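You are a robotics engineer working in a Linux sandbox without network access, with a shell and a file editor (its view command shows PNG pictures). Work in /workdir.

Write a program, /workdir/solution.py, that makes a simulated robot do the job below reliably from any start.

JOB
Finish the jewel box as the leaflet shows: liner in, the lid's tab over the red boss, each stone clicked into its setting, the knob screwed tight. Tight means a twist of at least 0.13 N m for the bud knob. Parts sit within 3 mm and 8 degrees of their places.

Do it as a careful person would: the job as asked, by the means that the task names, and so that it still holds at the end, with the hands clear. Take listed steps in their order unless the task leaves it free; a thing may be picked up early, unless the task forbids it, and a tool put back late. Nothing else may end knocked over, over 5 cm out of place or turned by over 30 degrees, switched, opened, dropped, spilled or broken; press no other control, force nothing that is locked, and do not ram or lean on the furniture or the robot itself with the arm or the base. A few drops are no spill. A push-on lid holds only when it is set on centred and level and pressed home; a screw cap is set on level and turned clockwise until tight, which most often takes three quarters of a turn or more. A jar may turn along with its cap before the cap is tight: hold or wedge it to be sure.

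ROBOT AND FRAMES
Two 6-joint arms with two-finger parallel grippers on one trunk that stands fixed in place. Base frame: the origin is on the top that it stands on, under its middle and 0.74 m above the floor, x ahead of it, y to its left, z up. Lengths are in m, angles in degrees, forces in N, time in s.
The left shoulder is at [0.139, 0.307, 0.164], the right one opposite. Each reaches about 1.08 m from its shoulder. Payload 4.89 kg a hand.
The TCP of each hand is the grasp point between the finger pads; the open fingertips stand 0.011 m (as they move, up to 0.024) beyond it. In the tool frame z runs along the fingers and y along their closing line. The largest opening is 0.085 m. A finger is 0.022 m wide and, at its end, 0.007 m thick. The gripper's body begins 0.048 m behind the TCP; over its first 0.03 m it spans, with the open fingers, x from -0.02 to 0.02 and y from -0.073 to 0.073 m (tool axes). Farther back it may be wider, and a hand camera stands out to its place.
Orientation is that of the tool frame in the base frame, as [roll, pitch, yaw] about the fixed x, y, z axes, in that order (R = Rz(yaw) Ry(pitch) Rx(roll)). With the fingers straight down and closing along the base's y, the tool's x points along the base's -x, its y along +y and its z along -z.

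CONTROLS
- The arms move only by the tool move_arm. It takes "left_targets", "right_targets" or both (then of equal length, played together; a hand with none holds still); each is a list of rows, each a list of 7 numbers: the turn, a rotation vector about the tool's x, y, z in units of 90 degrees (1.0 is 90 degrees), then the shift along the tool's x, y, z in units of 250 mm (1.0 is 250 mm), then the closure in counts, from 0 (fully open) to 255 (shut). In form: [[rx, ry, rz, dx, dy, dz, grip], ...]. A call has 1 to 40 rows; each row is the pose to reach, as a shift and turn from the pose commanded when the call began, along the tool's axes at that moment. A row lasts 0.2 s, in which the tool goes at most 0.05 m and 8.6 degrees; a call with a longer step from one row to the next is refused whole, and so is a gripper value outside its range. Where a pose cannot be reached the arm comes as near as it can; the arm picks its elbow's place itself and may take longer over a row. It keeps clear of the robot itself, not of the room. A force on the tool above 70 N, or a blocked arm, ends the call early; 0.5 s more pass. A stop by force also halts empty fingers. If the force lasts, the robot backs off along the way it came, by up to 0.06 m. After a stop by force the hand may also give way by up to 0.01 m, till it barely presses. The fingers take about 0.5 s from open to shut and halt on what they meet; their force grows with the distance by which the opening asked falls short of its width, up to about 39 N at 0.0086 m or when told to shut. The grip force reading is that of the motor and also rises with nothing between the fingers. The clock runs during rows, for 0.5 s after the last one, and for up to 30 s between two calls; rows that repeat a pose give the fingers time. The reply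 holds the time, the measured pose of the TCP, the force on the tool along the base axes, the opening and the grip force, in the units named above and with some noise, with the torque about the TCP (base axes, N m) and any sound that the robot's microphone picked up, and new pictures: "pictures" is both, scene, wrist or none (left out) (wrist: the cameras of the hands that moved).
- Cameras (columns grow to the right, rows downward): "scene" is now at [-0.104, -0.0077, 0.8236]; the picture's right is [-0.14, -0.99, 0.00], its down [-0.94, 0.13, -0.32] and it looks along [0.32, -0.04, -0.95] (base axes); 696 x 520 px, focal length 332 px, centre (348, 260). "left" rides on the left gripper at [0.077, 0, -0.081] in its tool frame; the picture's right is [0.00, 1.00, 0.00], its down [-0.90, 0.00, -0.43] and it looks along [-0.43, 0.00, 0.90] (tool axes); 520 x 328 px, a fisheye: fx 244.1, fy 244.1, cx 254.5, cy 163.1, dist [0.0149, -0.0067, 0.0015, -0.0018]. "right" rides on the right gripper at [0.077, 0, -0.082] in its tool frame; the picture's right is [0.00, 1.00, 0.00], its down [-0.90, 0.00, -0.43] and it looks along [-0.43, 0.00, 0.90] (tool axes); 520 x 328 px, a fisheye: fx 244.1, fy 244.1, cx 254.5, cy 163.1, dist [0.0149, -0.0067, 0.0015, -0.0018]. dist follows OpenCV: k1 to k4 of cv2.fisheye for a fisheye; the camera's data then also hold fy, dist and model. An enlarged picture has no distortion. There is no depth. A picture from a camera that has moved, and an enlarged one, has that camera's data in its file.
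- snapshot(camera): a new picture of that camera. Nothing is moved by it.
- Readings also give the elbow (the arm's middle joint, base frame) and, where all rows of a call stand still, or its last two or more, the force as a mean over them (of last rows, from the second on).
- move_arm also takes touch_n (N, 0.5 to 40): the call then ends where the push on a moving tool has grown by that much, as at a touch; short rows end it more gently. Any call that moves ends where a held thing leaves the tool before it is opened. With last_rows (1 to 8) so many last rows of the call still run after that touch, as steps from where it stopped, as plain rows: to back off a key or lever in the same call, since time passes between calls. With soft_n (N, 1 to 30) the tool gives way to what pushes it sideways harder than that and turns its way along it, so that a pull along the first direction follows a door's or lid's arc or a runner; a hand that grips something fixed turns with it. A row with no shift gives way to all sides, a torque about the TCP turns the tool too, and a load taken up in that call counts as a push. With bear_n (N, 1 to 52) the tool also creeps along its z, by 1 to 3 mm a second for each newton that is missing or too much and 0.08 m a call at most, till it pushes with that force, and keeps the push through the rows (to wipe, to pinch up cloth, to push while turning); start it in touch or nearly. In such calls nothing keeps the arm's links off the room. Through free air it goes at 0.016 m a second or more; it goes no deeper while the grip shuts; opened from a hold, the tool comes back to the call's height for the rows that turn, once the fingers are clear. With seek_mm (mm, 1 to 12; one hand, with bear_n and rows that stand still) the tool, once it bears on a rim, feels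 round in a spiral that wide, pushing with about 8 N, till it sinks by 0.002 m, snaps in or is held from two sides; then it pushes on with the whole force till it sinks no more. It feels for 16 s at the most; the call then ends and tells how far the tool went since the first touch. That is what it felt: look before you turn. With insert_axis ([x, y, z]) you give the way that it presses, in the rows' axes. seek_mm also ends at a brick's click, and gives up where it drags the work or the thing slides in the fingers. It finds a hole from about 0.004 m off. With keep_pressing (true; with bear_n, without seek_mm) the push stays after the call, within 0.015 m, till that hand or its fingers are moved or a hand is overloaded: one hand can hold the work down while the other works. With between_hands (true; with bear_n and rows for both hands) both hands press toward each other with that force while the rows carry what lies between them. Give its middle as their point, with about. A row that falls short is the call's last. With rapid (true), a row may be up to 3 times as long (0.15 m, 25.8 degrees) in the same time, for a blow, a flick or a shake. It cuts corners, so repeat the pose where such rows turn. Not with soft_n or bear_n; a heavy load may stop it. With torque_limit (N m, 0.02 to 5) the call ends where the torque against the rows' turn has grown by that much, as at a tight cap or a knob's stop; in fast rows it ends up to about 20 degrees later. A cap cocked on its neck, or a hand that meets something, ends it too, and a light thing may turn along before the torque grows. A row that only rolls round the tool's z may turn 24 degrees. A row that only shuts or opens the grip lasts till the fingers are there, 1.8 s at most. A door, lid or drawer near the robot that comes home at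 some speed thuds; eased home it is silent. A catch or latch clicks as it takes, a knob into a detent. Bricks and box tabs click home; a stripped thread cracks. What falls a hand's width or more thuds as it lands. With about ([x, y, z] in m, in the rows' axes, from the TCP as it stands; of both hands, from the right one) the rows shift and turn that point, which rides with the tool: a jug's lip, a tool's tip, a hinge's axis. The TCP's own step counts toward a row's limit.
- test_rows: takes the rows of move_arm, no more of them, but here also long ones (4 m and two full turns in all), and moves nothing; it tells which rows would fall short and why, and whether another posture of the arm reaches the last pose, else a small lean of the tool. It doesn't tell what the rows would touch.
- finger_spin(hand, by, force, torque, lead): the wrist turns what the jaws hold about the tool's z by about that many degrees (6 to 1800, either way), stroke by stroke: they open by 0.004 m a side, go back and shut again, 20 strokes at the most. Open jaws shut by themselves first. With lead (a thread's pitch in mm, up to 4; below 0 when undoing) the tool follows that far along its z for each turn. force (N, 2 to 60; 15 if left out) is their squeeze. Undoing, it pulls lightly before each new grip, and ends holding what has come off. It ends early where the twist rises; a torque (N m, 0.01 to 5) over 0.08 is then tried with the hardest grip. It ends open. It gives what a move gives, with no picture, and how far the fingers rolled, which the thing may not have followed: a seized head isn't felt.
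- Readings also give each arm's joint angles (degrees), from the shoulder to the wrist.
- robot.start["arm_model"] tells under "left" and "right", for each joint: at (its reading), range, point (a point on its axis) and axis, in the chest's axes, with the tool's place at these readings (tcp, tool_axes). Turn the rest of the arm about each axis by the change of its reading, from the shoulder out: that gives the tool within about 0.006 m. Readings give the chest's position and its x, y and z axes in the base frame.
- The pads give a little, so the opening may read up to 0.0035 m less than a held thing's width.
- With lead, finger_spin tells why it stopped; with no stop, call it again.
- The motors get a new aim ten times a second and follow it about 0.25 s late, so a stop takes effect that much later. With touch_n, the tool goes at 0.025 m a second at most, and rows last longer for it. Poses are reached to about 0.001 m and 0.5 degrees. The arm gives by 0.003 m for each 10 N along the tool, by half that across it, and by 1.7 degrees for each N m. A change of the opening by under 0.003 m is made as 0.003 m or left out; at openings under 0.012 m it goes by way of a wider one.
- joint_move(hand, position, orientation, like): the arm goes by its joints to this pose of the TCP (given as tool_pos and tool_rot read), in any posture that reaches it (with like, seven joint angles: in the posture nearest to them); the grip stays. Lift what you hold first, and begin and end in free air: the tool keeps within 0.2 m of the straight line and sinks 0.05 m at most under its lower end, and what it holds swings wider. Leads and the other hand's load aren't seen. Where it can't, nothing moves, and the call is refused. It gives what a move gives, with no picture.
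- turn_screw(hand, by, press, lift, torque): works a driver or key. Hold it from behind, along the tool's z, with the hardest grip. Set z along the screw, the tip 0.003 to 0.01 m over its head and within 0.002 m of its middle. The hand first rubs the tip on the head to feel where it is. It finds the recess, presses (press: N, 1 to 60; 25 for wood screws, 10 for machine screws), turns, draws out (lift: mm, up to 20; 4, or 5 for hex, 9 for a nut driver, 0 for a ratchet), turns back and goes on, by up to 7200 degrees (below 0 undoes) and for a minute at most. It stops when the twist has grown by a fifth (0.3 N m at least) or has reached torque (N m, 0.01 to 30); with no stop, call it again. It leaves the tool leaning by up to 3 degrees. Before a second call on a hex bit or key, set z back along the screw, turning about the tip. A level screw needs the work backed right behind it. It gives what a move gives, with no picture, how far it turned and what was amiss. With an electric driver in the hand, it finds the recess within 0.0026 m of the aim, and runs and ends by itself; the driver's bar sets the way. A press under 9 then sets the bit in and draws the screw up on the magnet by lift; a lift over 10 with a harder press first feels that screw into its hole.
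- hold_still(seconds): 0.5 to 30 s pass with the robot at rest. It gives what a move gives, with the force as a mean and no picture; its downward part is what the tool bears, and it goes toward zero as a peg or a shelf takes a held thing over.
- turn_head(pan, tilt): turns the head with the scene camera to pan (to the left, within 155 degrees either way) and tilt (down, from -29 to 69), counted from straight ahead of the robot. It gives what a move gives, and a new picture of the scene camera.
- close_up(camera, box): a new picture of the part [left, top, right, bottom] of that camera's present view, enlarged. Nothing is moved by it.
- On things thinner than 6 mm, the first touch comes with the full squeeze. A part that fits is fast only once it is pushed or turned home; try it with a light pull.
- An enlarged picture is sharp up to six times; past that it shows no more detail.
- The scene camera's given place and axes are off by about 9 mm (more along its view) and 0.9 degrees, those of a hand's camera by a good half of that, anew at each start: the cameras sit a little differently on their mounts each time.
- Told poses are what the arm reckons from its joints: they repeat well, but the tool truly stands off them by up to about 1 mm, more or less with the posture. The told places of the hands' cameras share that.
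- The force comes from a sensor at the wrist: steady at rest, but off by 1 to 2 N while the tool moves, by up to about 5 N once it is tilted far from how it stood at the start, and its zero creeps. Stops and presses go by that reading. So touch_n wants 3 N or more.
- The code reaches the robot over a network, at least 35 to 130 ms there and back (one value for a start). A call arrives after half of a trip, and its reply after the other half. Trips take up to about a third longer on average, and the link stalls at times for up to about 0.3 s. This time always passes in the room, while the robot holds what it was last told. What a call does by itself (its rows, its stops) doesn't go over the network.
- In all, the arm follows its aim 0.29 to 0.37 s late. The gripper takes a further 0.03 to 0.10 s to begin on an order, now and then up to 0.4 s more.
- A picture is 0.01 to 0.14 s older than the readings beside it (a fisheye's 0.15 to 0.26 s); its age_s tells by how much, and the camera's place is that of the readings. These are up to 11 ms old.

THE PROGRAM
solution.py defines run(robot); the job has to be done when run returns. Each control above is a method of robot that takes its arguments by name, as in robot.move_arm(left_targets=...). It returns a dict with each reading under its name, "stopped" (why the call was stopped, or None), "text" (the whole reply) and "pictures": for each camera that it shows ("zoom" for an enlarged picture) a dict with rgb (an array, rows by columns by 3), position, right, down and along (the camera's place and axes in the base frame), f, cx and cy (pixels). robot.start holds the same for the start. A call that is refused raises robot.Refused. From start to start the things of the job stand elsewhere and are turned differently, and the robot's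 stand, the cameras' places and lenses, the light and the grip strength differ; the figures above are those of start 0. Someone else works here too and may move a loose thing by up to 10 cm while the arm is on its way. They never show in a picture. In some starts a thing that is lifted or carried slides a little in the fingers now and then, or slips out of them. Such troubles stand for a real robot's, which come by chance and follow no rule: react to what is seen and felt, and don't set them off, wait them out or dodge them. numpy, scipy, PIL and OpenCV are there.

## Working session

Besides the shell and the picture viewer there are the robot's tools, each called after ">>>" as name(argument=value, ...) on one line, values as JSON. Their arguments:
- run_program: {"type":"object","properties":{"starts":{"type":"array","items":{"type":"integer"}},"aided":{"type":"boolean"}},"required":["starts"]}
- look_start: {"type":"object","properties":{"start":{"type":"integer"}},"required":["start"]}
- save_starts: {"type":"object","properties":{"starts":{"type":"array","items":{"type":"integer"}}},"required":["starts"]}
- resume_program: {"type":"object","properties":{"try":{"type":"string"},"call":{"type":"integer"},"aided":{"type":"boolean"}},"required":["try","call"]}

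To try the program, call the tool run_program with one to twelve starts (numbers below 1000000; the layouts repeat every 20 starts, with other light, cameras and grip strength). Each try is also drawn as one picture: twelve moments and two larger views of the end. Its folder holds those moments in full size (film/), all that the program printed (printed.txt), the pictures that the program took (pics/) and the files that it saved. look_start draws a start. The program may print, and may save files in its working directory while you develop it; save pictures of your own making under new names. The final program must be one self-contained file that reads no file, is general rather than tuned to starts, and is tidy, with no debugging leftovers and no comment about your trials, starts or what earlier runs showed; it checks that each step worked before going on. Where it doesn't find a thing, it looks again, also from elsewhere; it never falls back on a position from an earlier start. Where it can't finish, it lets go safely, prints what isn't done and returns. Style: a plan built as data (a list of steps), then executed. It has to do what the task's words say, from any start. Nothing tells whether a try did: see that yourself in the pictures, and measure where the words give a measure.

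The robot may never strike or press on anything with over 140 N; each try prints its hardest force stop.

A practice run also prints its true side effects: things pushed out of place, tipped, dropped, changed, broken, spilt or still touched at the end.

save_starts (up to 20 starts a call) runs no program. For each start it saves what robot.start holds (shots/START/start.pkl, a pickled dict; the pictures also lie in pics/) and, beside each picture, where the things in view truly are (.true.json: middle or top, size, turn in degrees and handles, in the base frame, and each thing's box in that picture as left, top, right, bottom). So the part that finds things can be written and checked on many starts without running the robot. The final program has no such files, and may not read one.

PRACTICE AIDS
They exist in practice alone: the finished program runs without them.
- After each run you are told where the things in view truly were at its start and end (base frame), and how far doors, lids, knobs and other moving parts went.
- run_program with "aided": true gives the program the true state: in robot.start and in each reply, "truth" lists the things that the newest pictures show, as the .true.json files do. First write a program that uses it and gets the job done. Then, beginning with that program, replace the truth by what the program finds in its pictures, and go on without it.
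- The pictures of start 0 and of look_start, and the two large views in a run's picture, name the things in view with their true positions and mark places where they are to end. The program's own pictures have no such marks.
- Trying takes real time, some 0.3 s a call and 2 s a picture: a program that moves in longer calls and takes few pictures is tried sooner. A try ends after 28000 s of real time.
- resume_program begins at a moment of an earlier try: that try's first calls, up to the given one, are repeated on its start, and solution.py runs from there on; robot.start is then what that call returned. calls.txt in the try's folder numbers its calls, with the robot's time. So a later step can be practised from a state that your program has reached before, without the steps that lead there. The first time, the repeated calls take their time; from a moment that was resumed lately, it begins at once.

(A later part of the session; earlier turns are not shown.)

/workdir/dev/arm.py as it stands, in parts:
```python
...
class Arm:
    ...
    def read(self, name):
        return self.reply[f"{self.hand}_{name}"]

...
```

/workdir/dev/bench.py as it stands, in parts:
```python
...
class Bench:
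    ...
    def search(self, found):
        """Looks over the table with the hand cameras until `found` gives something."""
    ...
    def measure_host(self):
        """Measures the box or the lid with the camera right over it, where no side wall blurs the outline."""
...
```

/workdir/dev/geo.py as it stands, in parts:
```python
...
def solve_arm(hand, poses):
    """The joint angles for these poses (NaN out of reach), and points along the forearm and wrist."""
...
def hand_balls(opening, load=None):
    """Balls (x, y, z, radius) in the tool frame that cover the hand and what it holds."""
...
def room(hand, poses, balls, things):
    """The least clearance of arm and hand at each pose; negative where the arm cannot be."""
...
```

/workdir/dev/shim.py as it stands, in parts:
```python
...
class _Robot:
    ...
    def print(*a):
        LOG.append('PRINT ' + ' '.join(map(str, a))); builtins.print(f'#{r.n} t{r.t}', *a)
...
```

View /workdir/runs/022_start1/film.png

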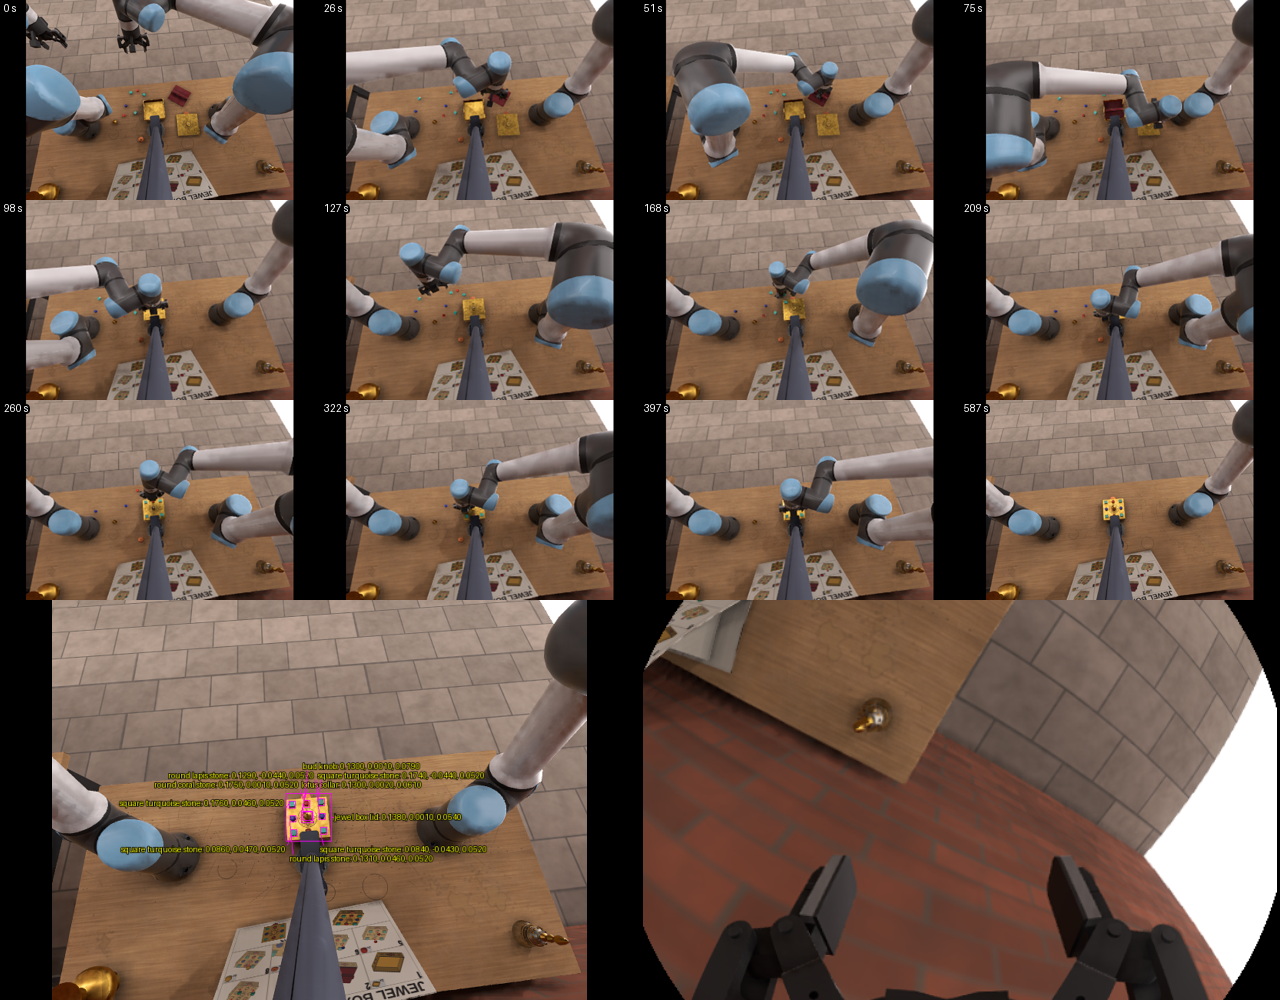

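```bash
cd /workdir; grep -c " test " runs/022_start*/log.txt; grep -n "REFUSED\|PRINT\|^!" runs/022_start*/log.txt | cut -c1-200; sed -n '/> do lotus/,$p' runs/022_start1/log.txt | cut -c1-250 | grep -v picture
```

```text
runs/022_start1/log.txt:0
runs/022_start2/log.txt:5
> do lotus collar(0, 0, 0.023)
> pick <lotus [-40.0, 93.8, 0.0] y92.7 c0.95>
#335 move_ r t357.0 18  [-0.0637, 0.1169, 0.0668] [-179.9, -25.2, -45.0] F[1.0, 1.0, -0.2] M-0.12 w0.048   e[-0.2, -0.4, -0.4]
> measure_part <lotus [-40.0, 93.8, 0.0] y92.7 c0.95>
#336 move_ r t358.0 2  [-0.0634, 0.117, 0.0671] [-179.9, -25.1, -45.1] F[1.6, 1.2, -0.2] M-0.16 w0.048   e[0.1, -0.3, -0.1]
< measure_part <lotus [-41.3, 94.0, 0.0] y83.8 c0.72> 
#339 move_ r t359.2 1  [-0.0643, 0.1172, 0.0671] [-179.9, -25.1, -45.1] F[1.4, 0.8, -0.7] M-0.15 w0.048   e[0.5, -0.3, -0.1]
#340 move_ r t361.9 10 {'touch_n': 4} [-0.0452, 0.0976, 0.0275] [-179.9, -25.1, -45.1] F[1.3, 1.2, -0.4] M-0.15 w0.048   e[-0.2, -0.1, 0.3]
#341 move_ r t363.3 2  [-0.0452, 0.0979, 0.0281] [-179.7, -25.2, -45.1] F[1.2, 0.1, 3.3] M-0.14 w0.0328   e[-0.2, 0.2, 0.9]
#342 move_ r t364.4 2  [-0.0452, 0.0979, 0.0281] [-179.7, -25.2, -45.1] F[1.0, 0.1, 3.0] M-0.14 w0.0328   e[-0.2, 0.2, 0.9]
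   truth in hand [-5.1 -0.1 24.2] yaw 69.0 tilt 1
< pick False <lotus [-7.0, -0.7, 27.8] y-125.8 c0.57>
> set_down 
#345 move_ r t366.8 7  [0.0814, 0.158, 0.0581] [-179.8, -25.1, -45.1] F[1.0, 0.6, -0.4] M-0.11 w0.0328   e[0.7, -0.2, 0.0]
#346 move_ r t369.4 11 {'touch_n': 4} [0.0956, 0.144, 0.0283] [-179.8, -25.1, -45.1] F[1.5, 0.7, -0.2] M-0.11 w0.0328 the force on the tool changed by as much as was asked; the commanded p  e[0.0, 0.7, 15.2]
#347 move_ r t370.7 2  [0.0953, 0.1429, 0.0282] [-179.8, -25.1, -45.1] F[1.9, 0.5, -0.2] M-0.14 w0.0424   e[-0.3, -1.1, -0.1]
#348 move_ r t371.8 2  [0.0757, 0.1624, 0.0781] [-179.8, -25.1, -45.0] F[2.0, 0.4, -1.4] M-0.17 w0.0424   e[-0.1, -1.4, -0.2]
#349 joint r t372.6 0  [0.0757, 0.1637, 0.0782] [-179.8, -25.1, -45.0] F[1.7, 0.7, -1.5] M-0.15 w0.0424  
< set_down  
> pick <lotus [100.0, 140.7, 0.0] y83.5 c1.00>
#351 move_ r t374.5 5  [0.0998, 0.1407, 0.0647] [-179.9, -0.2, -45.1] F[0.3, 0.3, 0.0] M0.0 w0.0472   e[-0.2, 0.0, -0.0]
> measure_part <lotus [100.0, 140.7, 0.0] y83.5 c1.00>
#352 move_ r t375.6 2  [0.0997, 0.1406, 0.0645] [-179.9, -0.3, -45.1] F[0.2, 0.3, 0.0] M0.01 w0.0472   e[-0.3, -0.1, -0.2]
< measure_part <lotus [99.7, 140.3, 0.0] y53.3 c0.94> 
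#355 move_ r t377.1 3  [0.0997, 0.1406, 0.0646] [-179.9, -0.3, -45.1] F[0.3, 0.4, 0.0] M0.0 w0.0472   e[-0.0, 0.3, -0.1]
#356 move_ r t379.3 8 {'touch_n': 4} [0.0995, 0.1407, 0.0246] [-179.9, -0.3, -45.1] F[0.9, 0.1, 0.2] M0.01 w0.0472   e[-0.2, 0.4, -0.1]
#357 move_ r t380.6 2  [0.0994, 0.1407, 0.0248] [179.9, -0.1, -45.1] F[0.3, 0.0, 0.8] M0.01 w0.0332   e[-0.3, 0.4, 0.1]
#358 move_ r t381.7 2  [0.0994, 0.1407, 0.0248] [179.9, -0.1, -45.1] F[0.3, 0.1, 0.8] M0.01 w0.0332   e[-0.3, 0.4, 0.1]
   truth in hand [ 0.9  0.  20.8] yaw 69.0 tilt 0
< pick True <lotus [0.1, -0.2, 24.8] y-96.1 c0.72>
> put_in lotus collar(0, 0, 0.023)
> measure_host 
#361 move_ r t384.1 8  [0.0978, 0.0013, 0.1247] [179.8, 0.0, 0.3] F[0.7, 0.7, -0.6] M-0.01 w0.0332   e[0.3, -0.2, -0.3]
#362 move_ r t385.2 2  [0.0978, 0.0018, 0.1247] [179.8, 0.0, 0.2] F[0.3, 0.6, -0.7] M-0.02 w0.0332   e[0.3, 0.3, -0.3]
   truth in hand [ 1.2 -0.3 20.7] yaw 114.0 tilt 0
< measure_host  <lid [130.5, 1.9, 34.0] y0.3 c0.73>
> check_load 
< check_load  <lotus [-0.0, -0.2, 24.8] y-94.1 c0.62>
#365 move_ r t386.2 1  [0.1311, 0.0014, 0.1185] [179.8, 0.1, 0.1] F[0.3, 0.2, -0.1] M-0.01 w0.0332   e[0.6, -0.4, -0.3]
#366 move_ r t388.9 9 {'touch_n': 3} [0.1307, 0.0022, 0.082] [179.8, 0.0, 0.2] F[0.4, 0.2, 0.7] M0.0 w0.0332 the force on the tool changed by as much as was asked; the commanded p  e[0.2, 0.4, 3.2]
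> press_home lotus collar(0, 0, 0.023) 0.08180131808438003
#367 move_ r t390.6 5 {'bear_n': 6} [0.1307, 0.0022, 0.082] [179.8, 0.0, 0.2] F[-0.6, -1.4, 6.3] M-0.01 w0.0332   e[0.0, 0.0, 0.0]
#368 move_ r t391.4 1  [0.1307, 0.0022, 0.082] [179.8, 0.0, 0.2] F[0.5, 0.2, 0.5] M0.0 w0.0332   e[0.0, 0.0, 0.0]
< press_home True 
#369 move_ r t392.7 2  [0.1307, 0.0022, 0.0819] [179.8, 0.0, 0.2] F[0.3, 0.3, 0.8] M0.0 w0.0428   e[0.0, 0.0, -0.1]
#370 move_ r t393.8 2  [0.1304, 0.0016, 0.1326] [-180.0, -0.1, 0.2] F[1.1, 0.1, -0.1] M-0.03 w0.0428   e[-0.3, -0.6, 0.6]
#371 joint r t394.6 0  [0.1304, 0.0015, 0.1323] [-180.0, -0.1, 0.2] F[0.7, 0.0, -0.2] M-0.03 w0.0428  
< put_in  
> measure_host 
#373 move_ r t396.2 1  [0.0977, 0.0015, 0.1249] [179.9, -0.1, 0.2] F[1.0, -0.3, 0.3] M0.0 w0.0848   e[0.2, -0.3, -0.1]
#374 move_ r t397.3 2  [0.0978, 0.0015, 0.1249] [179.9, -0.1, 0.2] F[0.8, 0.0, 0.5] M0.0 w0.0848   e[0.3, -0.3, -0.1]
< measure_host  <lid [130.6, 1.9, 34.0] y0.2 c0.88>
< do  
> do bud knob(0, 0, 0.0366)
> pick <bud [81.5, 250.9, 0.0] y57.0 c0.98>
#377 move_ r t399.6 7  [0.0818, 0.2511, 0.0655] [179.7, 0.0, -44.9] F[0.3, 0.7, 0.1] M-0.01 w0.0404   e[0.3, 0.2, -0.3]
> measure_part <bud [81.5, 250.9, 0.0] y57.0 c0.98>
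#378 move_ r t400.6 2  [0.0817, 0.2508, 0.0658] [179.9, 0.2, -44.9] F[0.0, -0.6, 0.4] M-0.01 w0.0404   e[0.2, -0.1, 0.0]
< measure_part <bud [80.7, 251.2, -0.0] y64.2 c0.96> 
#381 move_ r t401.8 1  [0.0806, 0.2507, 0.066] [179.9, 0.2, -44.9] F[0.7, 0.1, -0.1] M-0.01 w0.0404   e[-0.1, -0.5, 0.3]
#382 move_ r t404.2 9 {'touch_n': 4} [0.0804, 0.2515, 0.0259] [179.8, 0.2, -44.9] F[0.7, 0.2, 0.2] M0.01 w0.0404   e[-0.3, 0.3, 0.2]
#383 move_ r t405.9 2  [0.0804, 0.2514, 0.026] [179.8, 0.2, -44.9] F[0.5, -0.2, 0.7] M0.0 w0.026   e[-0.3, 0.2, 0.3]
#384 move_ r t407.0 2  [0.0804, 0.2514, 0.026] [179.8, 0.2, -44.9] F[0.3, 0.1, 0.5] M0.0 w0.026   e[-0.3, 0.2, 0.3]
   truth in hand [ 0.7 -0.2 12. ] yaw 89.0 tilt 0
< pick True <bud [0.2, -0.1, 26.0] y-107.0 c0.60>
> put_in bud knob(0, 0, 0.0366)
> measure_host 
#387 move_ r t409.4 8  [0.0972, 0.0016, 0.1245] [-179.9, -0.1, 0.1] F[1.0, 0.8, -0.5] M-0.01 w0.026   e[-0.4, -0.2, -0.5]
#388 move_ r t410.5 2  [0.0974, 0.0021, 0.1248] [-179.8, 0.0, 0.2] F[1.3, 0.3, -0.5] M-0.02 w0.026   e[-0.2, 0.3, -0.2]
   truth in hand [ 0.6  0.1 11.8] yaw 134.0 tilt 0
< measure_host  <lid [130.6, 1.8, 34.0] y0.3 c0.77>
> check_load 
< check_load  <bud [0.8, -0.3, 26.0] y-112.9 c0.61>
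#391 move_ r t411.6 1  [0.1296, 0.0015, 0.1202] [-179.8, 0.1, 0.2] F[0.0, -0.2, -0.8] M-0.02 w0.026   e[-0.3, -0.1, -0.4]
#392 move_ r t413.6 6 {'touch_n': 3} [0.1298, 0.0011, 0.0982] [-179.8, 0.0, 0.2] F[0.8, 0.5, -0.7] M0.0 w0.026 the force on the tool changed by as much as was asked; the commanded p  e[-0.1, -0.5, 4.6]
> press_home bud knob(0, 0, 0.0366) 0.09660384128464383
#393 move_ r t415.2 5 {'bear_n': 4} [0.1299, 0.0014, 0.0971] [-179.9, 0.0, 0.2] F[-0.4, -0.8, 2.6] M-0.01 w0.026   e[0.1, 0.3, -1.1]
#394 move_ r t416.1 1  [0.1299, 0.0014, 0.0971] [-179.8, 0.0, 0.2] F[-0.2, -0.3, 0.4] M0.01 w0.026   e[0.0, 0.0, 0.0]
< press_home True 
> screw_tight 0.09100384128464384
#395 finge r t481.4 0 {'by': 1800, 'force': 30, 'torque': 0.2, 'lead': 1.0} [0.1295, 0.0016, 0.0941] [179.5, 0.2, 90.3] F[0.8, -0.2, -0.2] M0.0 w0.0388  {'fingers rolled': 1170.0, 'strokes': 7}
#396 finge r t545.5 0 {'by': 1800, 'force': 30, 'torque': 0.2, 'lead': 1.0} [0.1302, 0.0013, 0.0918] [179.8, 0.2, 90.6] F[0.7, -0.3, -0.4] M-0.02 w0.0388  {'fingers rolled': 900.0, 'strokes': 6}
#397 finge r t569.2 0 {'by': 1800, 'force': 30, 'torque': 0.2, 'lead': 1.0} [0.13, 0.0013, 0.0915] [-180.0, 0.2, -153.0] F[0.8, 0.0, -0.2] M-0.01 w0.0392 the twist at the wrist rose to the torque asked for {'fingers rolled': 106.0, 'strokes': 3}
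< screw_tight  
#398 move_ r t570.5 2  [0.13, 0.0013, 0.0915] [-180.0, 0.2, -153.0] F[0.7, -0.4, -0.3] M-0.01 w0.0492   e[0.0, 0.0, 0.0]
#399 move_ r t571.5 2  [0.13, 0.001, 0.1416] [-180.0, 0.2, -153.0] F[1.2, -0.3, -0.2] M-0.03 w0.0492   e[0.0, -0.3, 0.1]
#400 joint r t572.4 0  [0.1301, 0.0011, 0.1414] [-180.0, 0.2, -153.0] F[1.5, -0.1, -0.2] M-0.03 w0.0492  
< put_in  
> measure_host 
#402 move_ r t577.2 20  [0.0974, 0.0018, 0.125] [179.8, 0.1, 0.5] F[1.4, -0.2, 0.0] M-0.02 w0.0852   e[-0.2, 0.1, 0.0]
#403 move_ r t578.4 2  [0.0975, 0.0018, 0.1248] [179.8, 0.1, 0.3] F[1.0, -0.3, 0.4] M-0.01 w0.0852   e[-0.1, 0.1, -0.2]
< measure_host  <lid [129.9, 1.6, 34.0] y-0.9 c0.85>
< do  
> free_hand 
< free_hand  
#405 move_ r t579.4 1  [0.0975, 0.0011, 0.1602] [180.0, 0.0, 0.3] F[1.1, -0.3, -0.8] M-0.02 w0.0852   e[-0.1, -0.6, 0.2]
#406 joint r t582.5 0  [0.3763, -0.2282, 0.4981] [179.9, 0.1, -170.0] F[0.5, 0.2, -0.4] M-0.04 w0.0852  
#407 joint r t584.9 0  [0.3037, -0.699, 0.4979] [-179.9, -0.2, 110.1] F[1.4, 0.1, -0.3] M-0.02 w0.0852  
#408 joint r t587.3 0  [-0.1723, -0.7082, 0.4984] [179.8, -0.2, 30.0] F[1.0, -1.5, -0.4] M-0.03 w0.0852  
```

```bash
cd /workdir; cat > dev/rep.py <<'E'
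import sys,glob,re
for d in sorted(glob.glob(f'/workdir/runs/{sys.argv[1]}_start*'),key=lambda d:int(d.split('start')[-1])):
    try: L=open(d+'/log.txt').read().split('\n')
    except FileNotFoundError: print(d,'no log'); continue
    cl=lambda pat:[float(m[1]) for l in L if (m:=re.match(pat+r'.*c(\d\.\d\d)>',l))]
    mn=lambda v:min(v) if v else None
    print(d.split('/')[-1],'tests',sum(' test ' in l for l in L),'refused',sum('REFUSED' in l for l in L),'setdown',sum(l.startswith('> set_down') for l in L),
      'seek',sum('seek_mm' in l for l in L),'hard',sum("'bear_n': 4" in l and "'bear_n': 4}" not in l for l in L),'host',mn(cl('< measure_host')),'part',mn(cl('< measure_part')),'held',mn(cl('< (?:pick|check_load)')),
      'rolled',sum(float(m[1]) for l in L if (m:=re.search(r"rolled': (-?[\d.]+)",l))),'lidyaw',[m[1] for l in L if (m:=re.match(r'< measure_host.* y(\S+) ',l))][-2:])
E
python3 dev/rep.py 022
```

```text
022_start1 tests 0 refused 0 setdown 2 seek 0 hard 0 host 0.73 part 0.72 held 0.57 rolled 2176.0 lidyaw ['0.3', '-0.9']
022_start2 tests 5 refused 0 setdown 1 seek 0 hard 0 host 0.67 part 0.61 held 0.45 rolled 2151.0 lidyaw ['-0.4', '0.1']
```

>>> run_program(starts=[12,13,14,15,16,17,18,19], aided=true)

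```text
start 12: the program ran to its end; ended at 774 s after 772 calls; force stops 0; side effects: none; picture: runs/023_start12/film.png
truly, at the start (base frame, m): velvet liner middle [0.241, -0.221, 0.013], turned 87.0 degrees; jewel box lid middle [0.056, -0.252, 0.02], turned 87.0 degrees; lotus collar middle [0.088, 0.094, 0.004], turned 52.0 degrees; square turquoise stone middle [0.242, -0.003, 0.007], turned 68.0 degrees; square turquoise stone middle [0.026, 0.075, 0.007], turned 73.0 degrees; square turquoise stone middle [0.165, 0.107, 0.007], turned 120.0 degrees; square turquoise stone middle [0.253, 0.298, 0.007], turned 147.0 degrees; round coral stone middle [0.247, 0.18, 0.008], turned 101.0 degrees; round coral stone middle [0.035, 0.141, 0.008], turned 134.0 degrees; round lapis stone middle [0.154, 0.158, 0.008], turned 101.0 degrees; round lapis stone middle [0.159, 0.277, 0.008], turned 135.0 degrees; bud knob middle [0.066, 0.193, 0.014], turned 116.0 degrees
truly, at the end (base frame, m): velvet liner middle [0.132, -0.05, 0.017], turned 90.0 degrees; jewel box lid middle [0.139, -0.049, 0.054], turned 90.0 degrees; lotus collar middle [0.088, 0.094, 0.004], turned 52.0 degrees; square turquoise stone middle [0.086, -0.094, 0.052], turned -180.0 degrees; square turquoise stone middle [0.176, -0.004, 0.052], turned -180.0 degrees; square turquoise stone middle [0.086, -0.004, 0.052], turned -179.0 degrees; square turquoise stone middle [0.176, -0.094, 0.052], turned -89.0 degrees; round coral stone middle [0.086, -0.049, 0.052], turned 102.0 degrees; round coral stone middle [0.176, -0.049, 0.052], turned -45.0 degrees; round lapis stone middle [0.16, 0.08, 0.008], turned -166.0 degrees; round lapis stone middle [0.131, -0.004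, 0.052], turned 136.0 degrees; bud knob middle [0.066, 0.193, 0.014], turned 116.0 degrees
#164 t188.4 turquoise stone: no hand can get there
#200 t238.6 turquoise stone: no hand can get there
#289 t341.5 turquoise stone: no hand can get there
#607 t577.2 lapis stone: no hand can get there
#638 t614.6 lapis stone: no hand can get there
#669 t651.0 lapis stone: no hand can get there
#700 t687.1 lapis stone: no hand can get there
#731 t722.8 lapis stone: no hand can get there
#762 t758.9 lapis stone: no hand can get there
#762 t758.9 Stopped: the lapis stone could not be fitted. Not done: lapis stone, lotus collar, bud knob
calls 772 time 774.4 cpu 15

start 13: the program ran to its end; ended at 753 s after 566 calls; force stops 0; side effects: none; picture: runs/023_start13/film.png
truly, at the start (base frame, m): velvet liner middle [0.233, -0.257, 0.013], turned 100.0 degrees; jewel box lid middle [0.043, -0.245, 0.02], turned 75.0 degrees; lotus collar middle [0.002, 0.161, 0.004], turned 125.0 degrees; square turquoise stone middle [0.089, 0.159, 0.007], turned 87.0 degrees; square turquoise stone middle [0.197, 0.105, 0.007], turned 129.0 degrees; square turquoise stone middle [0.094, 0.089, 0.007], turned 127.0 degrees; square turquoise stone middle [0.145, 0.184, 0.007], turned 164.0 degrees; round coral stone middle [0.14, 0.108, 0.008], turned 69.0 degrees; round coral stone middle [0.028, 0.245, 0.008], turned 121.0 degrees; round lapis stone middle [0.221, 0.147, 0.008], turned 67.0 degrees; round lapis stone middle [0.2, 0.339, 0.008], turned 67.0 degrees; bud knob middle [-0.012, 0.096, 0.014], turned 94.0 degrees
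truly, at the end (base frame, m): jewel box lid middle [0.139, -0.048, 0.054], turned 89.0 degrees; lotus collar middle [0.002, 0.161, 0.004], turned 125.0 degrees; square turquoise stone middle [0.086, -0.002, 0.052], turned 179.0 degrees; square turquoise stone middle [0.176, -0.003, 0.052], turned -91.0 degrees; square turquoise stone middle [0.085, -0.092, 0.052], turned 90.0 degrees; square turquoise stone middle [0.175, -0.093, 0.052], turned 179.0 degrees; round coral stone middle [0.086, -0.047, 0.052], turned 70.0 degrees; round coral stone middle [0.176, -0.048, 0.052], turned -90.0 degrees; round lapis stone middle [0.1, 0.1, 0.008], turned -116.0 degrees; round lapis stone middle [0.131, -0.003, 0.052], turned 66.0 degrees; bud knob middle [-0.012, 0.096, 0.014], turned 94.0 degrees
#149 t188.3 turquoise stone: no hand can get there
#177 t230.2 turquoise stone: no hand can get there
#273 t344.4 turquoise stone: no hand can get there
#411 t515.9 lapis stone: no hand can get there
#440 t559.5 lapis stone: no hand can get there
#469 t603.3 lapis stone: no hand can get there
#498 t647.3 lapis stone: no hand can get there
#527 t691.1 lapis stone: no hand can get there
#556 t734.8 lapis stone: no hand can get there
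#556 t734.8 Stopped: the lapis stone could not be fitted. Not done: lapis stone, lotus collar, bud knob
calls 566 time 753.1 cpu 14

start 14: the program ran to its end; ended at 349 s after 277 calls; force stops 0; side effects: none; picture: runs/023_start14/film.png
truly, at the start (base frame, m): velvet liner middle [0.219, -0.169, 0.013], turned 61.0 degrees; jewel box lid middle [0.016, -0.152, 0.02], turned 120.0 degrees; lotus collar middle [0.054, 0.193, 0.004], turned 65.0 degrees; square turquoise stone middle [0.237, 0.152, 0.007], turned 84.0 degrees; square turquoise stone middle [0.117, 0.211, 0.007], turned 136.0 degrees; square turquoise stone middle [0.005, 0.138, 0.007], turned 147.0 degrees; square turquoise stone middle [0.142, 0.267, 0.007], turned 148.0 degrees; round coral stone middle [0.113, 0.159, 0.008], turned 98.0 degrees; round coral stone middle [0.273, 0.34, 0.008], turned 133.0 degrees; round lapis stone middle [0.171, 0.339, 0.008], turned 110.0 degrees; round lapis stone middle [0.115, 0.324, 0.008], turned 98.0 degrees; bud knob middle [-0.022, 0.315, 0.014], turned 52.0 degrees; jewel box middle [0.131, 0.05, 0.02], turned 90.0 degrees
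truly, at the end (base frame, m): velvet liner middle [0.2, -0.199, 0.013], turned 61.0 degrees; jewel box lid middle [0.016, -0.152, 0.02], turned 120.0 degrees; lotus collar middle [0.054, 0.193, 0.004], turned 65.0 degrees; square turquoise stone middle [0.237, 0.152, 0.007], turned 84.0 degrees; square turquoise stone middle [0.117, 0.211, 0.007], turned 136.0 degrees; square turquoise stone middle [0.005, 0.138, 0.007], turned 147.0 degrees; square turquoise stone middle [0.142, 0.267, 0.007], turned 148.0 degrees; round coral stone middle [0.113, 0.159, 0.008], turned 98.0 degrees; round coral stone middle [0.273, 0.34, 0.008], turned 133.0 degrees; round lapis stone middle [0.171, 0.339, 0.008], turned 110.0 degrees; round lapis stone middle [0.115, 0.324, 0.008], turned 98.0 degrees; bud knob middle [-0.022, 0.315, 0.014], turned 52.0 degrees
#109 t136.3 liner: the box is not to be seen
#135 t169.7 liner: no hand can get there
#168 t210.7 liner: no hand can get there
#201 t251.7 liner: no hand can get there
#234 t292.6 liner: no hand can get there
#267 t334.0 liner: no hand can get there
#267 t334.0 Stopped: the liner could not be fitted. Not done: liner, lid, turquoise stone, turquoise stone, turquoise stone, turquoise stone, coral stone, coral stone, lapis stone, lapis stone, lotus collar, bud knob
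calls 277 time 349.3 cpu 8

start 15: the program ran to its end; ended at 581 s after 443 calls; force stops 0; side effects: none; picture: runs/023_start15/film.png
truly, at the start (base frame, m): velvet liner middle [0.198, -0.22, 0.013], turned 71.0 degrees; jewel box lid middle [-0.018, -0.266, 0.02], turned 100.0 degrees; lotus collar middle [-0.036, 0.122, 0.004], turned 85.0 degrees; square turquoise stone middle [0.228, 0.035, 0.007], turned 68.0 degrees; square turquoise stone middle [0.089, 0.146, 0.007], turned 87.0 degrees; square turquoise stone middle [0.012, 0.123, 0.007], turned 79.0 degrees; round coral stone middle [0.263, 0.146, 0.008], turned 97.0 degrees; round coral stone middle [0.046, 0.218, 0.008], turned 125.0 degrees; round lapis stone middle [0.214, 0.161, 0.008], turned 105.0 degrees; round lapis stone middle [0.222, 0.328, 0.008], turned 121.0 degrees; bud knob middle [0.0, 0.237, 0.014], turned 115.0 degrees
truly, at the end (base frame, m): jewel box lid middle [0.138, -0.049, 0.054], turned 90.0 degrees; lotus collar middle [-0.036, 0.122, 0.004], turned 85.0 degrees; square turquoise stone middle [0.175, -0.094, 0.052], turned 0.0 degrees; square turquoise stone middle [0.099, 0.1, 0.007], turned -90.0 degrees; square turquoise stone middle [0.175, -0.004, 0.052], turned 90.0 degrees; square turquoise stone middle [0.085, -0.004, 0.052], turned 0.0 degrees; round coral stone middle [0.263, 0.146, 0.008], turned 97.0 degrees; round coral stone middle [0.046, 0.218, 0.008], turned 125.0 degrees; round lapis stone middle [0.214, 0.161, 0.008], turned 105.0 degrees; round lapis stone middle [0.222, 0.328, 0.008], turned 121.0 degrees; bud knob middle [0.0, 0.237, 0.014], turned 115.0 degrees
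#164 t194.2 turquoise stone: no hand can get there
#202 t252.0 turquoise stone: no hand can get there
#292 t363.2 turquoise stone: no hand can get there
#321 t405.6 turquoise stone: no hand can get there
#349 t444.9 turquoise stone: no hand can get there
#377 t484.2 turquoise stone: no hand can get there
#405 t523.6 turquoise stone: no hand can get there
#433 t563.3 turquoise stone: no hand can get there
#433 t563.3 Stopped: the turquoise stone could not be fitted. Not done: turquoise stone, coral stone, coral stone, lapis stone, lapis stone, lotus collar, bud knob
calls 443 time 581.2 cpu 12

start 16: the program ran to its end; ended at 704 s after 544 calls; force stops 0; side effects: none; picture: runs/023_start16/film.png
truly, at the start (base frame, m): velvet liner middle [0.218, -0.197, 0.013], turned 91.0 degrees; jewel box lid middle [0.039, -0.221, 0.02], turned 107.0 degrees; lotus collar middle [0.014, 0.12, 0.004], turned 83.0 degrees; square turquoise stone middle [0.075, 0.106, 0.007], turned 46.0 degrees; square turquoise stone middle [0.096, 0.06, 0.007], turned 88.0 degrees; square turquoise stone middle [0.134, 0.081, 0.007], turned 91.0 degrees; square turquoise stone middle [0.091, 0.201, 0.007], turned 147.0 degrees; round coral stone middle [0.169, 0.148, 0.008], turned 91.0 degrees; round coral stone middle [0.13, 0.133, 0.008], turned 97.0 degrees; round lapis stone middle [0.237, 0.188, 0.008], turned 123.0 degrees; round lapis stone middle [0.153, 0.329, 0.008], turned 100.0 degrees; bud knob middle [-0.007, 0.258, 0.014], turned 89.0 degrees; jewel box middle [0.131, -0.05, 0.02], turned 90.0 degrees
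truly, at the end (base frame, m): jewel box lid middle [0.139, -0.05, 0.054], turned 90.0 degrees; lotus collar middle [0.014, 0.12, 0.004], turned 83.0 degrees; square turquoise stone middle [0.086, -0.094, 0.052], turned -90.0 degrees; square turquoise stone middle [0.176, -0.095, 0.052], turned 1.0 degrees; square turquoise stone middle [0.086, -0.004, 0.052], turned -180.0 degrees; square turquoise stone middle [0.176, -0.005, 0.052], turned -90.0 degrees; round coral stone middle [0.086, -0.049, 0.052], turned 90.0 degrees; round coral stone middle [0.176, -0.05, 0.052], turned -173.0 degrees; round lapis stone middle [0.1, 0.1, 0.008], turned 135.0 degrees; round lapis stone middle [0.131, -0.005, 0.052], turned 144.0 degrees; bud knob middle [-0.007, 0.258, 0.014], turned 89.0 degrees
#148 t183.7 turquoise stone: the turquoise stone slid in the fingers
#176 t222.8 turquoise stone: no hand can get there
#263 t335.0 turquoise stone: no hand can get there
#421 t519.9 lapis stone: no hand can get there
#450 t562.7 lapis stone: no hand can get there
#479 t605.3 lapis stone: no hand can get there
#508 t648.2 lapis stone: no hand can get there
#510 t650.8 lapis stone: the lapis stone slipped out of the fingers
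#534 t686.3 lapis stone: the lapis stone slid in the fingers
#534 t686.3 Stopped: the lapis stone could not be fitted. Not done: lapis stone, lotus collar, bud knob
calls 544 time 703.6 cpu 13

start 17: the program ran to its end; ended at 575 s after 529 calls; force stops 0; side effects: none; picture: runs/023_start17/film.png
truly, at the start (base frame, m): velvet liner middle [0.202, -0.242, 0.013], turned 113.0 degrees; jewel box lid middle [0.026, -0.158, 0.02], turned 90.0 degrees; lotus collar middle [0.14, 0.109, 0.004], turned 87.0 degrees; square turquoise stone middle [0.242, 0.169, 0.007], turned 36.0 degrees; square turquoise stone middle [0.261, 0.076, 0.007], turned 70.0 degrees; square turquoise stone middle [0.189, 0.106, 0.007], turned 93.0 degrees; square turquoise stone middle [0.165, 0.205, 0.007], turned 156.0 degrees; round coral stone middle [0.091, 0.279, 0.008], turned 99.0 degrees; round coral stone middle [0.04, 0.228, 0.008], turned 152.0 degrees; round lapis stone middle [0.241, 0.291, 0.008], turned 87.0 degrees; round lapis stone middle [0.222, 0.228, 0.008], turned 129.0 degrees; bud knob middle [-0.041, 0.222, 0.014], turned 118.0 degrees
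truly, at the end (base frame, m): jewel box lid middle [0.139, 0.0, 0.054], turned 87.0 degrees; lotus collar middle [0.132, 0.001, 0.061], turned 177.0 degrees; square turquoise stone middle [0.088, 0.048, 0.052], turned -3.0 degrees; square turquoise stone middle [0.083, -0.042, 0.052], turned 86.0 degrees; square turquoise stone middle [0.173, -0.047, 0.052], turned 177.0 degrees; square turquoise stone middle [0.178, 0.043, 0.052], turned -93.0 degrees; round coral stone middle [0.086, 0.003, 0.052], turned 157.0 degrees; round coral stone middle [0.176, -0.002, 0.052], turned 149.0 degrees; round lapis stone middle [0.133, 0.046, 0.052], turned 84.0 degrees; round lapis stone middle [0.128, -0.044, 0.052], turned 127.0 degrees; bud knob middle [0.131, 0.001, 0.079], turned 103.0 degrees
calls 529 time 575.1 cpu 8

start 18: the program ran to its end; ended at 273 s after 219 calls; force stops 0; side effects: none; picture: runs/023_start18/film.png
truly, at the start (base frame, m): velvet liner middle [0.217, -0.182, 0.013], turned 88.0 degrees; jewel box lid middle [0.005, -0.187, 0.02], turned 128.0 degrees; lotus collar middle [0.086, 0.299, 0.004], turned 83.0 degrees; square turquoise stone middle [0.077, 0.165, 0.007], turned 102.0 degrees; square turquoise stone middle [0.25, 0.18, 0.007], turned 124.0 degrees; square turquoise stone middle [0.168, 0.193, 0.007], turned 88.0 degrees; square turquoise stone middle [0.272, 0.281, 0.007], turned 108.0 degrees; round coral stone middle [0.244, 0.237, 0.008], turned 56.0 degrees; round coral stone middle [0.01, 0.202, 0.008], turned 85.0 degrees; round lapis stone middle [0.294, 0.327, 0.008], turned 61.0 degrees; round lapis stone middle [0.197, 0.363, 0.008], turned 93.0 degrees; bud knob middle [-0.066,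 0.232, 0.014], turned 111.0 degrees
truly, at the end (base frame, m): velvet liner middle [0.2, -0.18, 0.013], turned 88.0 degrees; jewel box lid middle [0.005, -0.187, 0.02], turned 128.0 degrees; lotus collar middle [0.086, 0.299, 0.004], turned 83.0 degrees; square turquoise stone middle [0.077, 0.165, 0.007], turned 102.0 degrees; square turquoise stone middle [0.25, 0.18, 0.007], turned 124.0 degrees; square turquoise stone middle [0.168, 0.193, 0.007], turned 88.0 degrees; square turquoise stone middle [0.272, 0.281, 0.007], turned 108.0 degrees; round coral stone middle [0.244, 0.237, 0.008], turned 56.0 degrees; round coral stone middle [0.01, 0.202, 0.008], turned 85.0 degrees; round lapis stone middle [0.294, 0.327, 0.008], turned 61.0 degrees; round lapis stone middle [0.197, 0.363, 0.008], turned 93.0 degrees; bud knob middle [-0.066, 0.232, 0.014], turned 111.0 degrees
#44 t55.0 liner: no hand can get there
#77 t95.4 liner: no hand can get there
#110 t136.5 liner: no hand can get there
#143 t176.9 liner: no hand can get there
#176 t217.6 liner: no hand can get there
#209 t258.3 liner: no hand can get there
#209 t258.3 Stopped: the liner could not be fitted. Not done: liner, lid, turquoise stone, turquoise stone, turquoise stone, turquoise stone, coral stone, coral stone, lapis stone, lapis stone, lotus collar, bud knob
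calls 219 time 273.4 cpu 6

start 19: the program ran to its end; ended at 700 s after 531 calls; force stops 0; side effects: none; picture: runs/023_start19/film.png
truly, at the start (base frame, m): velvet liner middle [0.213, -0.218, 0.013], turned 75.0 degrees; jewel box lid middle [0.019, -0.21, 0.02], turned 84.0 degrees; lotus collar middle [0.054, 0.15, 0.004], turned 129.0 degrees; square turquoise stone middle [0.133, 0.069, 0.007], turned 44.0 degrees; square turquoise stone middle [0.237, -0.006, 0.007], turned 101.0 degrees; square turquoise stone middle [0.214, 0.089, 0.007], turned 123.0 degrees; square turquoise stone middle [0.034, 0.201, 0.007], turned 141.0 degrees; round coral stone middle [0.295, 0.126, 0.008], turned 77.0 degrees; round coral stone middle [0.147, 0.144, 0.008], turned 135.0 degrees; round lapis stone middle [0.227, 0.253, 0.008], turned 80.0 degrees; round lapis stone middle [0.268, 0.191, 0.008], turned 120.0 degrees; bud knob middle [0.034, 0.266, 0.014], turned 90.0 degrees
truly, at the end (base frame, m): jewel box lid middle [0.139, -0.049, 0.054], turned 90.0 degrees; lotus collar middle [0.054, 0.15, 0.004], turned 129.0 degrees; square turquoise stone middle [0.176, -0.004, 0.052], turned 180.0 degrees; square turquoise stone middle [0.176, -0.094, 0.052], turned 180.0 degrees; square turquoise stone middle [0.086, -0.004, 0.052], turned -91.0 degrees; square turquoise stone middle [0.086, -0.094, 0.052], turned -180.0 degrees; round coral stone middle [0.086, -0.049, 0.052], turned 76.0 degrees; round coral stone middle [0.176, -0.049, 0.052], turned -45.0 degrees; round lapis stone middle [0.131, -0.004, 0.052], turned 79.0 degrees; round lapis stone middle [0.12, 0.1, 0.008], turned -62.0 degrees; bud knob middle [0.034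, 0.266, 0.014], turned 90.0 degrees
#148 t184.7 turquoise stone: no hand can get there
#237 t297.1 turquoise stone: no hand can get there
#376 t466.9 lapis stone: no hand can get there
#405 t509.8 lapis stone: no hand can get there
#434 t552.4 lapis stone: no hand can get there
#463 t595.4 lapis stone: no hand can get there
#492 t638.3 lapis stone: no hand can get there
#521 t681.8 lapis stone: no hand can get there
#521 t681.8 Stopped: the lapis stone could not be fitted. Not done: lapis stone, lotus collar, bud knob
calls 531 time 700.1 cpu 12
```

```bash
cd /workdir; python3 dev/rep.py 023; grep -B6 -m1 "no hand" runs/023_start19/log.txt | cut -c1-220; grep -B8 -m1 "no hand" runs/023_start18/log.txt | cut -c1-220; python3 - <<'E'
exec(''.join(open(f'dev/{n}.py').read() for n in ('head','cam','shapes','vis','geo')))
for h,p in (('right',(0.176,-0.095,0.073)),('right',(0.086,-0.095,0.073)),('right',(0.131,-0.095,0.073)),('right',(0.131,-0.05,0.09)),('right',(0.098,-0.05,0.125)),('left',(0.131,0.05,0.04)),('left',(0.131,0.05,0.07))):
    poses=np.array([[*p,y,0] for y in (0,90,-90,180)])
    print(h,p,solve_arm(h,poses)[0][0].round(),room(h,poses,hand_balls(0.018),[]).round(3))
E
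```

```text
023_start12 tests 162 refused 0 setdown 11 seek 0 hard 0 host 0.53 part 0.78 held 0.53 rolled 0 lidyaw ['0.3', '0.4']
023_start13 tests 9 refused 0 setdown 9 seek 0 hard 0 host 0.67 part 0.74 held 0.38 rolled 0 lidyaw ['-0.7', '-0.6']
023_start14 tests 0 refused 0 setdown 5 seek 0 hard 0 host 0.72 part 0.84 held 0.53 rolled 0 lidyaw ['-0.2', '-0.2']
023_start15 tests 3 refused 0 setdown 9 seek 0 hard 0 host 0.81 part 0.68 held 0.52 rolled 0 lidyaw ['0.1', '0.1']
023_start16 tests 3 refused 0 setdown 9 seek 0 hard 0 host 0.66 part 0.79 held 0.55 rolled 0 lidyaw ['-0.2', '-0.2']
023_start17 tests 138 refused 0 setdown 1 seek 0 hard 0 host 0.72 part 0.61 held 0.37 rolled 2150.0 lidyaw ['0.3', '-3.0']
023_start18 tests 0 refused 0 setdown 6 seek 0 hard 0 host 0.79 part 0.85 held 0.53 rolled 0 lidyaw ['0.2', '0.2']
023_start19 tests 3 refused 0 setdown 8 seek 0 hard 0 host 0.73 part 0.81 held 0.57 rolled 0 lidyaw ['-0.2', '-0.2']
#147 move_ r t184.7 2  [0.0974, -0.0494, 0.1251] [-180.0, 0.1, -0.2] F[0.7, 0.6, -0.3] M0.03 w0.018   e[0.0, -0.1, 0.1]
#148 picture
   truth in hand [ 0.6 -0.4 22.1] yaw 180.0 tilt 0
< measure_host  <lid [130.7, -49.3, 34.0] y-0.1 c0.81>
> check_load 
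< check_load  <turquoise [0.5, -0.0, 29.4] y-89.9 c0.80>
! put_in: no hand can get there
#40 move_ l t48.9 1  [0.217, -0.1813, 0.1043] [179.9, 0.0, 88.1] F[-0.3, 0.5, 0.3] M0.02 w0.0301   e[0.6, 0.6, -0.0]
#41 move_ l t52.6 15 {'touch_n': 4} [0.2171, -0.1819, 0.0342] [179.9, 0.0, 88.1] F[-0.1, 0.6, 0.9] M0.04 w0.0301   e[0.7, 0.0, -0.1]
#42 move_ l t53.9 2  [0.217, -0.1818, 0.0342] [179.9, 0.0, 88.1] F[-0.1, 0.8, 0.6] M0.04 w0.016   e[0.6, 0.1, -0.1]
#43 move_ l t55.0 2  [0.2171, -0.1819, 0.0342] [179.9, 0.0, 88.1] F[-0.2, 0.9, 0.5] M0.04 w0.016   e[0.7, 0.0, -0.1]
#44 picture
   truth in hand [-0.1 -0.1 21.2] yaw 88.0 tilt 0
< pick True <liner [-0.4, 0.4, 34.2] y179.9 c0.54>
> put_in liner(0, 0, 0.004)
! put_in: no hand can get there
right (0.176, -0.095, 0.073) [  48.   -9.  142.  133.   90. -132.] [-1. -1. -1. -1.]
right (0.086, -0.095, 0.073) [  61.  -13.  145.  132.   90. -119.] [-1. -1. -1. -1.]
right (0.131, -0.095, 0.073) [  54.  -11.  144.  133.   90. -126.] [-1. -1. -1. -1.]
right (0.131, -0.05, 0.09) [  58.   -6.  137.  130.   90. -122.] [0.076 0.064 0.064 0.04 ]
right (0.098, -0.05, 0.125) [  63.  -11.  134.  123.   90. -117.] [0.057 0.046 0.046 0.023]
left (0.131, 0.05, 0.04) [  58.    1.  140.  142.   90. -122.] [-1. -1. -1. -1.]
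left (0.131, 0.05, 0.07) [  58.   -4.  138.  135.   90. -122.] [0.071 0.054 0.054 0.037]
```

```bash
cd /workdir; cat dev/evprobe.py; ls runs/008_start1 runs/009_start1; grep -rn "140" dev/old/*.py dev/lib*.py | head; grep " test " runs/023_start17/log.txt | cut -d'(' -f2- | cut -c1-90 | sed 's/row [0-9]*: //; s/short by.*degrees//' | sort | uniq -c; grep " test " runs/023_start12/log.txt | cut -d'(' -f2- | cut -c1-90 | sed 's/row [0-9]*: //; s/short by.*degrees//' | sort | uniq -c; grep -n " test " runs/023_start17/log.txt | head -2 | cut -c1-200;  grep -B3 -m1 " test " runs/023_start17/log.txt | cut -c1-200; grep -A2 " test " runs/023_start17/log.txt | grep move_ | cut -c1-150;  grep -B3 -m1 " test " runs/023_start12/log.txt | cut -c1-200; grep -A2 " test " runs/023_start12/log.txt | grep move_ | cut -c1-150
```

```text
import sys; sys.path.insert(0,'dev')
from kin import *
import pickle,re
PARK=np.array([-150,-15,80,65,90,0.])
P=pickle.load(open('tmp/probes.pkl','rb'))
L=open(sys.argv[1]+'/printed.txt').read().strip().split('\n')
res={}
for p,l in zip(P,L):
    m=re.search(r'\(row (\d): (.*?); short by ([\d.]+) m and ([\d.]+)',l)
    if not m: print('free',p['key']);continue
    k=int(m[1]); 
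    pts=[None,None,[0.27,0,0.15],p['via'],p['src'],p['tgt']]
    if k<3: print(l);continue
    a,b=np.array(pts[k-1]),np.array(pts[k]); x=b+(a-b)/np.linalg.norm(a-b)*float(m[3])
    q=solve_arm('right',x,np.array(p['R']))
    if q is None: print('noik',l);continue
    g=gaps('right',q,PARK); key=min(g,key=lambda k:g[k][0])
    res.setdefault(key,[]).append(f"{g[key][0]*1000:.0f}"+('*' if k!=5 else ''))
for k in sorted(res): print(k,' '.join(res[k]))
runs/008_start1:
calls.txt
film
film.png
pics
printed.txt
solution.py

runs/009_start1:
calls.txt
film
film.png
pics
printed.txt
solution.py
dev/old/geo.py:91:    possible = np.all((joints > JOINT_RANGE[0]) & (joints < JOINT_RANGE[1]), axis=1) & (joints[:, 2] < 140)
      3 joint 6 at its end (1 is at the shoulder); ; anot
     31 joint 6 at its end (1 is at the shoulder); ; no 
      5 joint 6 at its end (1 is at the shoulder); ; no cl
      1 joint 6 at its end (1 is at the shoulder); ; no cle
     14 the arm would meet the robot's body; ; another pos
     10 the arm would meet the robot's body; ; another post
      1 the arm would meet the robot's body; ; no clear p
     33 the arm would meet the robot's body; ; no clear po
     40 the arm would meet the robot's body; ; no clear pos
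     24 joint 6 at its end (1 is at the shoulder); ; anot
     24 joint 6 at its end (1 is at the shoulder); ; no c
     15 the arm would meet the robot's body; ; another pos
     99 the arm would meet the robot's body; ; no clear po
76:#61 test left hand would fall short: row 6, 7 (row 6: the arm would meet the robot's body; short by 0.013 m and 0.0 degrees; no clear posture reaches the last pose from here; it does with the tool 
77:#62 test left hand would fall short: row 6, 7 (row 6: the arm would meet the robot's body; short by 0.013 m and 0.0 degrees; no clear posture reaches the last pose from here; it does with the tool 
< do  
> do lid(0, 0, 0.034)
> pick <lid [17.8, -156.2, 0.0] y-0.2 c0.58>
#61 test left hand would fall short: row 6, 7 (row 6: the arm would meet the robot's body; short by 0.013 m and 0.0 degrees; no clear posture reaches the last pose from here; it does with the tool tur
#128 move_ l t78.0 5  [0.0463, -0.1568, 0.1084] [-180.0, 13.9, -0.1] F[0.5, -0.4, 0.3] M-0.02 w0.0378   e[-0.4, -0.5, 0.0]
#201 move_ l t84.1 1  [0.0461, -0.1577, 0.1083] [179.9, 13.9, -0.1] F[0.1, -0.1, 0.2] M0.0 w0.0378   e[-0.0, 0.2, -0.1]
#202 move_ l t88.0 16 {'touch_n': 4} [0.0183, -0.1578, 0.0381] [179.9, 13.9, 0.0] F[0.4, -0.7, 0.4] M-0.01 w0.0378   e[0.2, 0.1, -0.3]
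#523 move_ r t564.2 11  [0.1313, -0.0309, 0.1248] [-179.9, 0.0, 90.1] F[0.0, 0.2, -0.7] M0.01 w0.0846   e[-0.3, -0.3, -0.2]
#524 move_ r t565.3 2  [0.1314, -0.0308, 0.1249] [-179.9, 0.0, 90.2] F[-0.1, 0.5, -0.5] M0.01 w0.0846   e[-0.2, -0.2, -0.1]
> pick <turquoise [244.8, -3.6, -0.0] y71.1 c0.89>
#177 joint l t209.7 0  [0.3037, 0.6989, 0.498] [180.0, 0.1, -109.8] F[-1.2, -0.9, -0.5] M0.0 w0.0848  
#178 joint l t212.1 0  [0.3761, 0.2284, 0.498] [179.9, -0.1, 170.0] F[-0.7, 0.0, -0.7] M-0.01 w0.0848  
#179 test left hand would fall short: row 23, 24, 25 (row 23: joint 6 at its end (1 is at the shoulder); short by 0.003 m and 41.0 degrees; another posture of the arm reaches the last pose)
#229 move_ l t275.4 14  [0.1307, -0.015, 0.1251] [179.9, -0.1, -89.7] F[-1.0, -0.5, -0.6] M0.01 w0.018   e[0.0, 0.8, 0.1]
#230 move_ l t276.5 2  [0.1309, -0.0152, 0.1249] [179.9, 0.0, -89.8] F[-0.8, -0.8, -0.6] M-0.01 w0.018   e[0.2, 0.6, -0.1]
#318 move_ l t378.6 14  [0.131, -0.0158, 0.1247] [-180.0, 0.1, -89.6] F[-0.3, 0.0, -1.0] M0.01 w0.018   e[-0.1, 0.2, -0.3]
#319 move_ l t379.6 2  [0.1312, -0.0156, 0.1248] [180.0, 0.1, -89.7] F[-0.5, -0.2, -1.0] M0.0 w0.018   e[0.1, 0.4, -0.2]
#636 move_ r t613.5 13  [0.131, -0.0157, 0.1252] [180.0, 0.1, -89.5] F[0.2, 0.3, -0.5] M-0.02 w0.0176   e[-0.4, -0.3, 0.2]
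#637 move_ r t614.6 2  [0.131, -0.0154, 0.1252] [180.0, 0.1, -89.5] F[0.6, 0.4, -0.5] M-0.02 w0.0176   e[-0.4, -0.0, 0.2]
#667 move_ r t649.9 13  [0.1313, -0.016, 0.1253] [179.8, -0.2, -89.8] F[0.3, 0.7, 0.0] M0.0 w0.0176   e[0.0, 0.3, 0.3]
#668 move_ r t651.0 2  [0.1314, -0.0161, 0.125] [179.8, -0.2, -89.9] F[0.2, 0.6, -0.2] M0.0 w0.0176   e[0.1, 0.2, 0.0]
#698 move_ r t686.0 13  [0.1309, -0.0169, 0.1247] [-179.7, 0.1, -89.7] F[0.8, 0.8, -0.2] M-0.01 w0.0176   e[-0.5, -0.5, -0.3]
#699 move_ r t687.1 2  [0.131, -0.0167, 0.1248] [-179.7, 0.1, -89.8] F[0.9, 0.7, -0.2] M0.0 w0.0176   e[-0.4, -0.3, -0.2]
#729 move_ r t721.8 13  [0.1317, -0.0166, 0.1252] [180.0, 0.1, -89.5] F[0.9, 0.6, 0.7] M-0.01 w0.0176   e[0.4, -0.1, 0.2]
#730 move_ r t722.8 2  [0.1315, -0.0166, 0.1249] [180.0, 0.1, -89.6] F[0.7, 0.7, 0.7] M-0.01 w0.0176   e[0.2, -0.1, -0.1]
#760 move_ r t757.9 13  [0.1312, -0.0161, 0.1248] [179.9, -0.1, -89.9] F[0.1, 0.9, 0.3] M-0.02 w0.0176   e[0.0, 0.0, -0.2]
#761 move_ r t758.9 2  [0.1313, -0.0161, 0.1248] [179.9, -0.1, -90.0] F[0.3, 0.6, 0.3] M-0.01 w0.0176   e[0.1, 0.0, -0.2]
```

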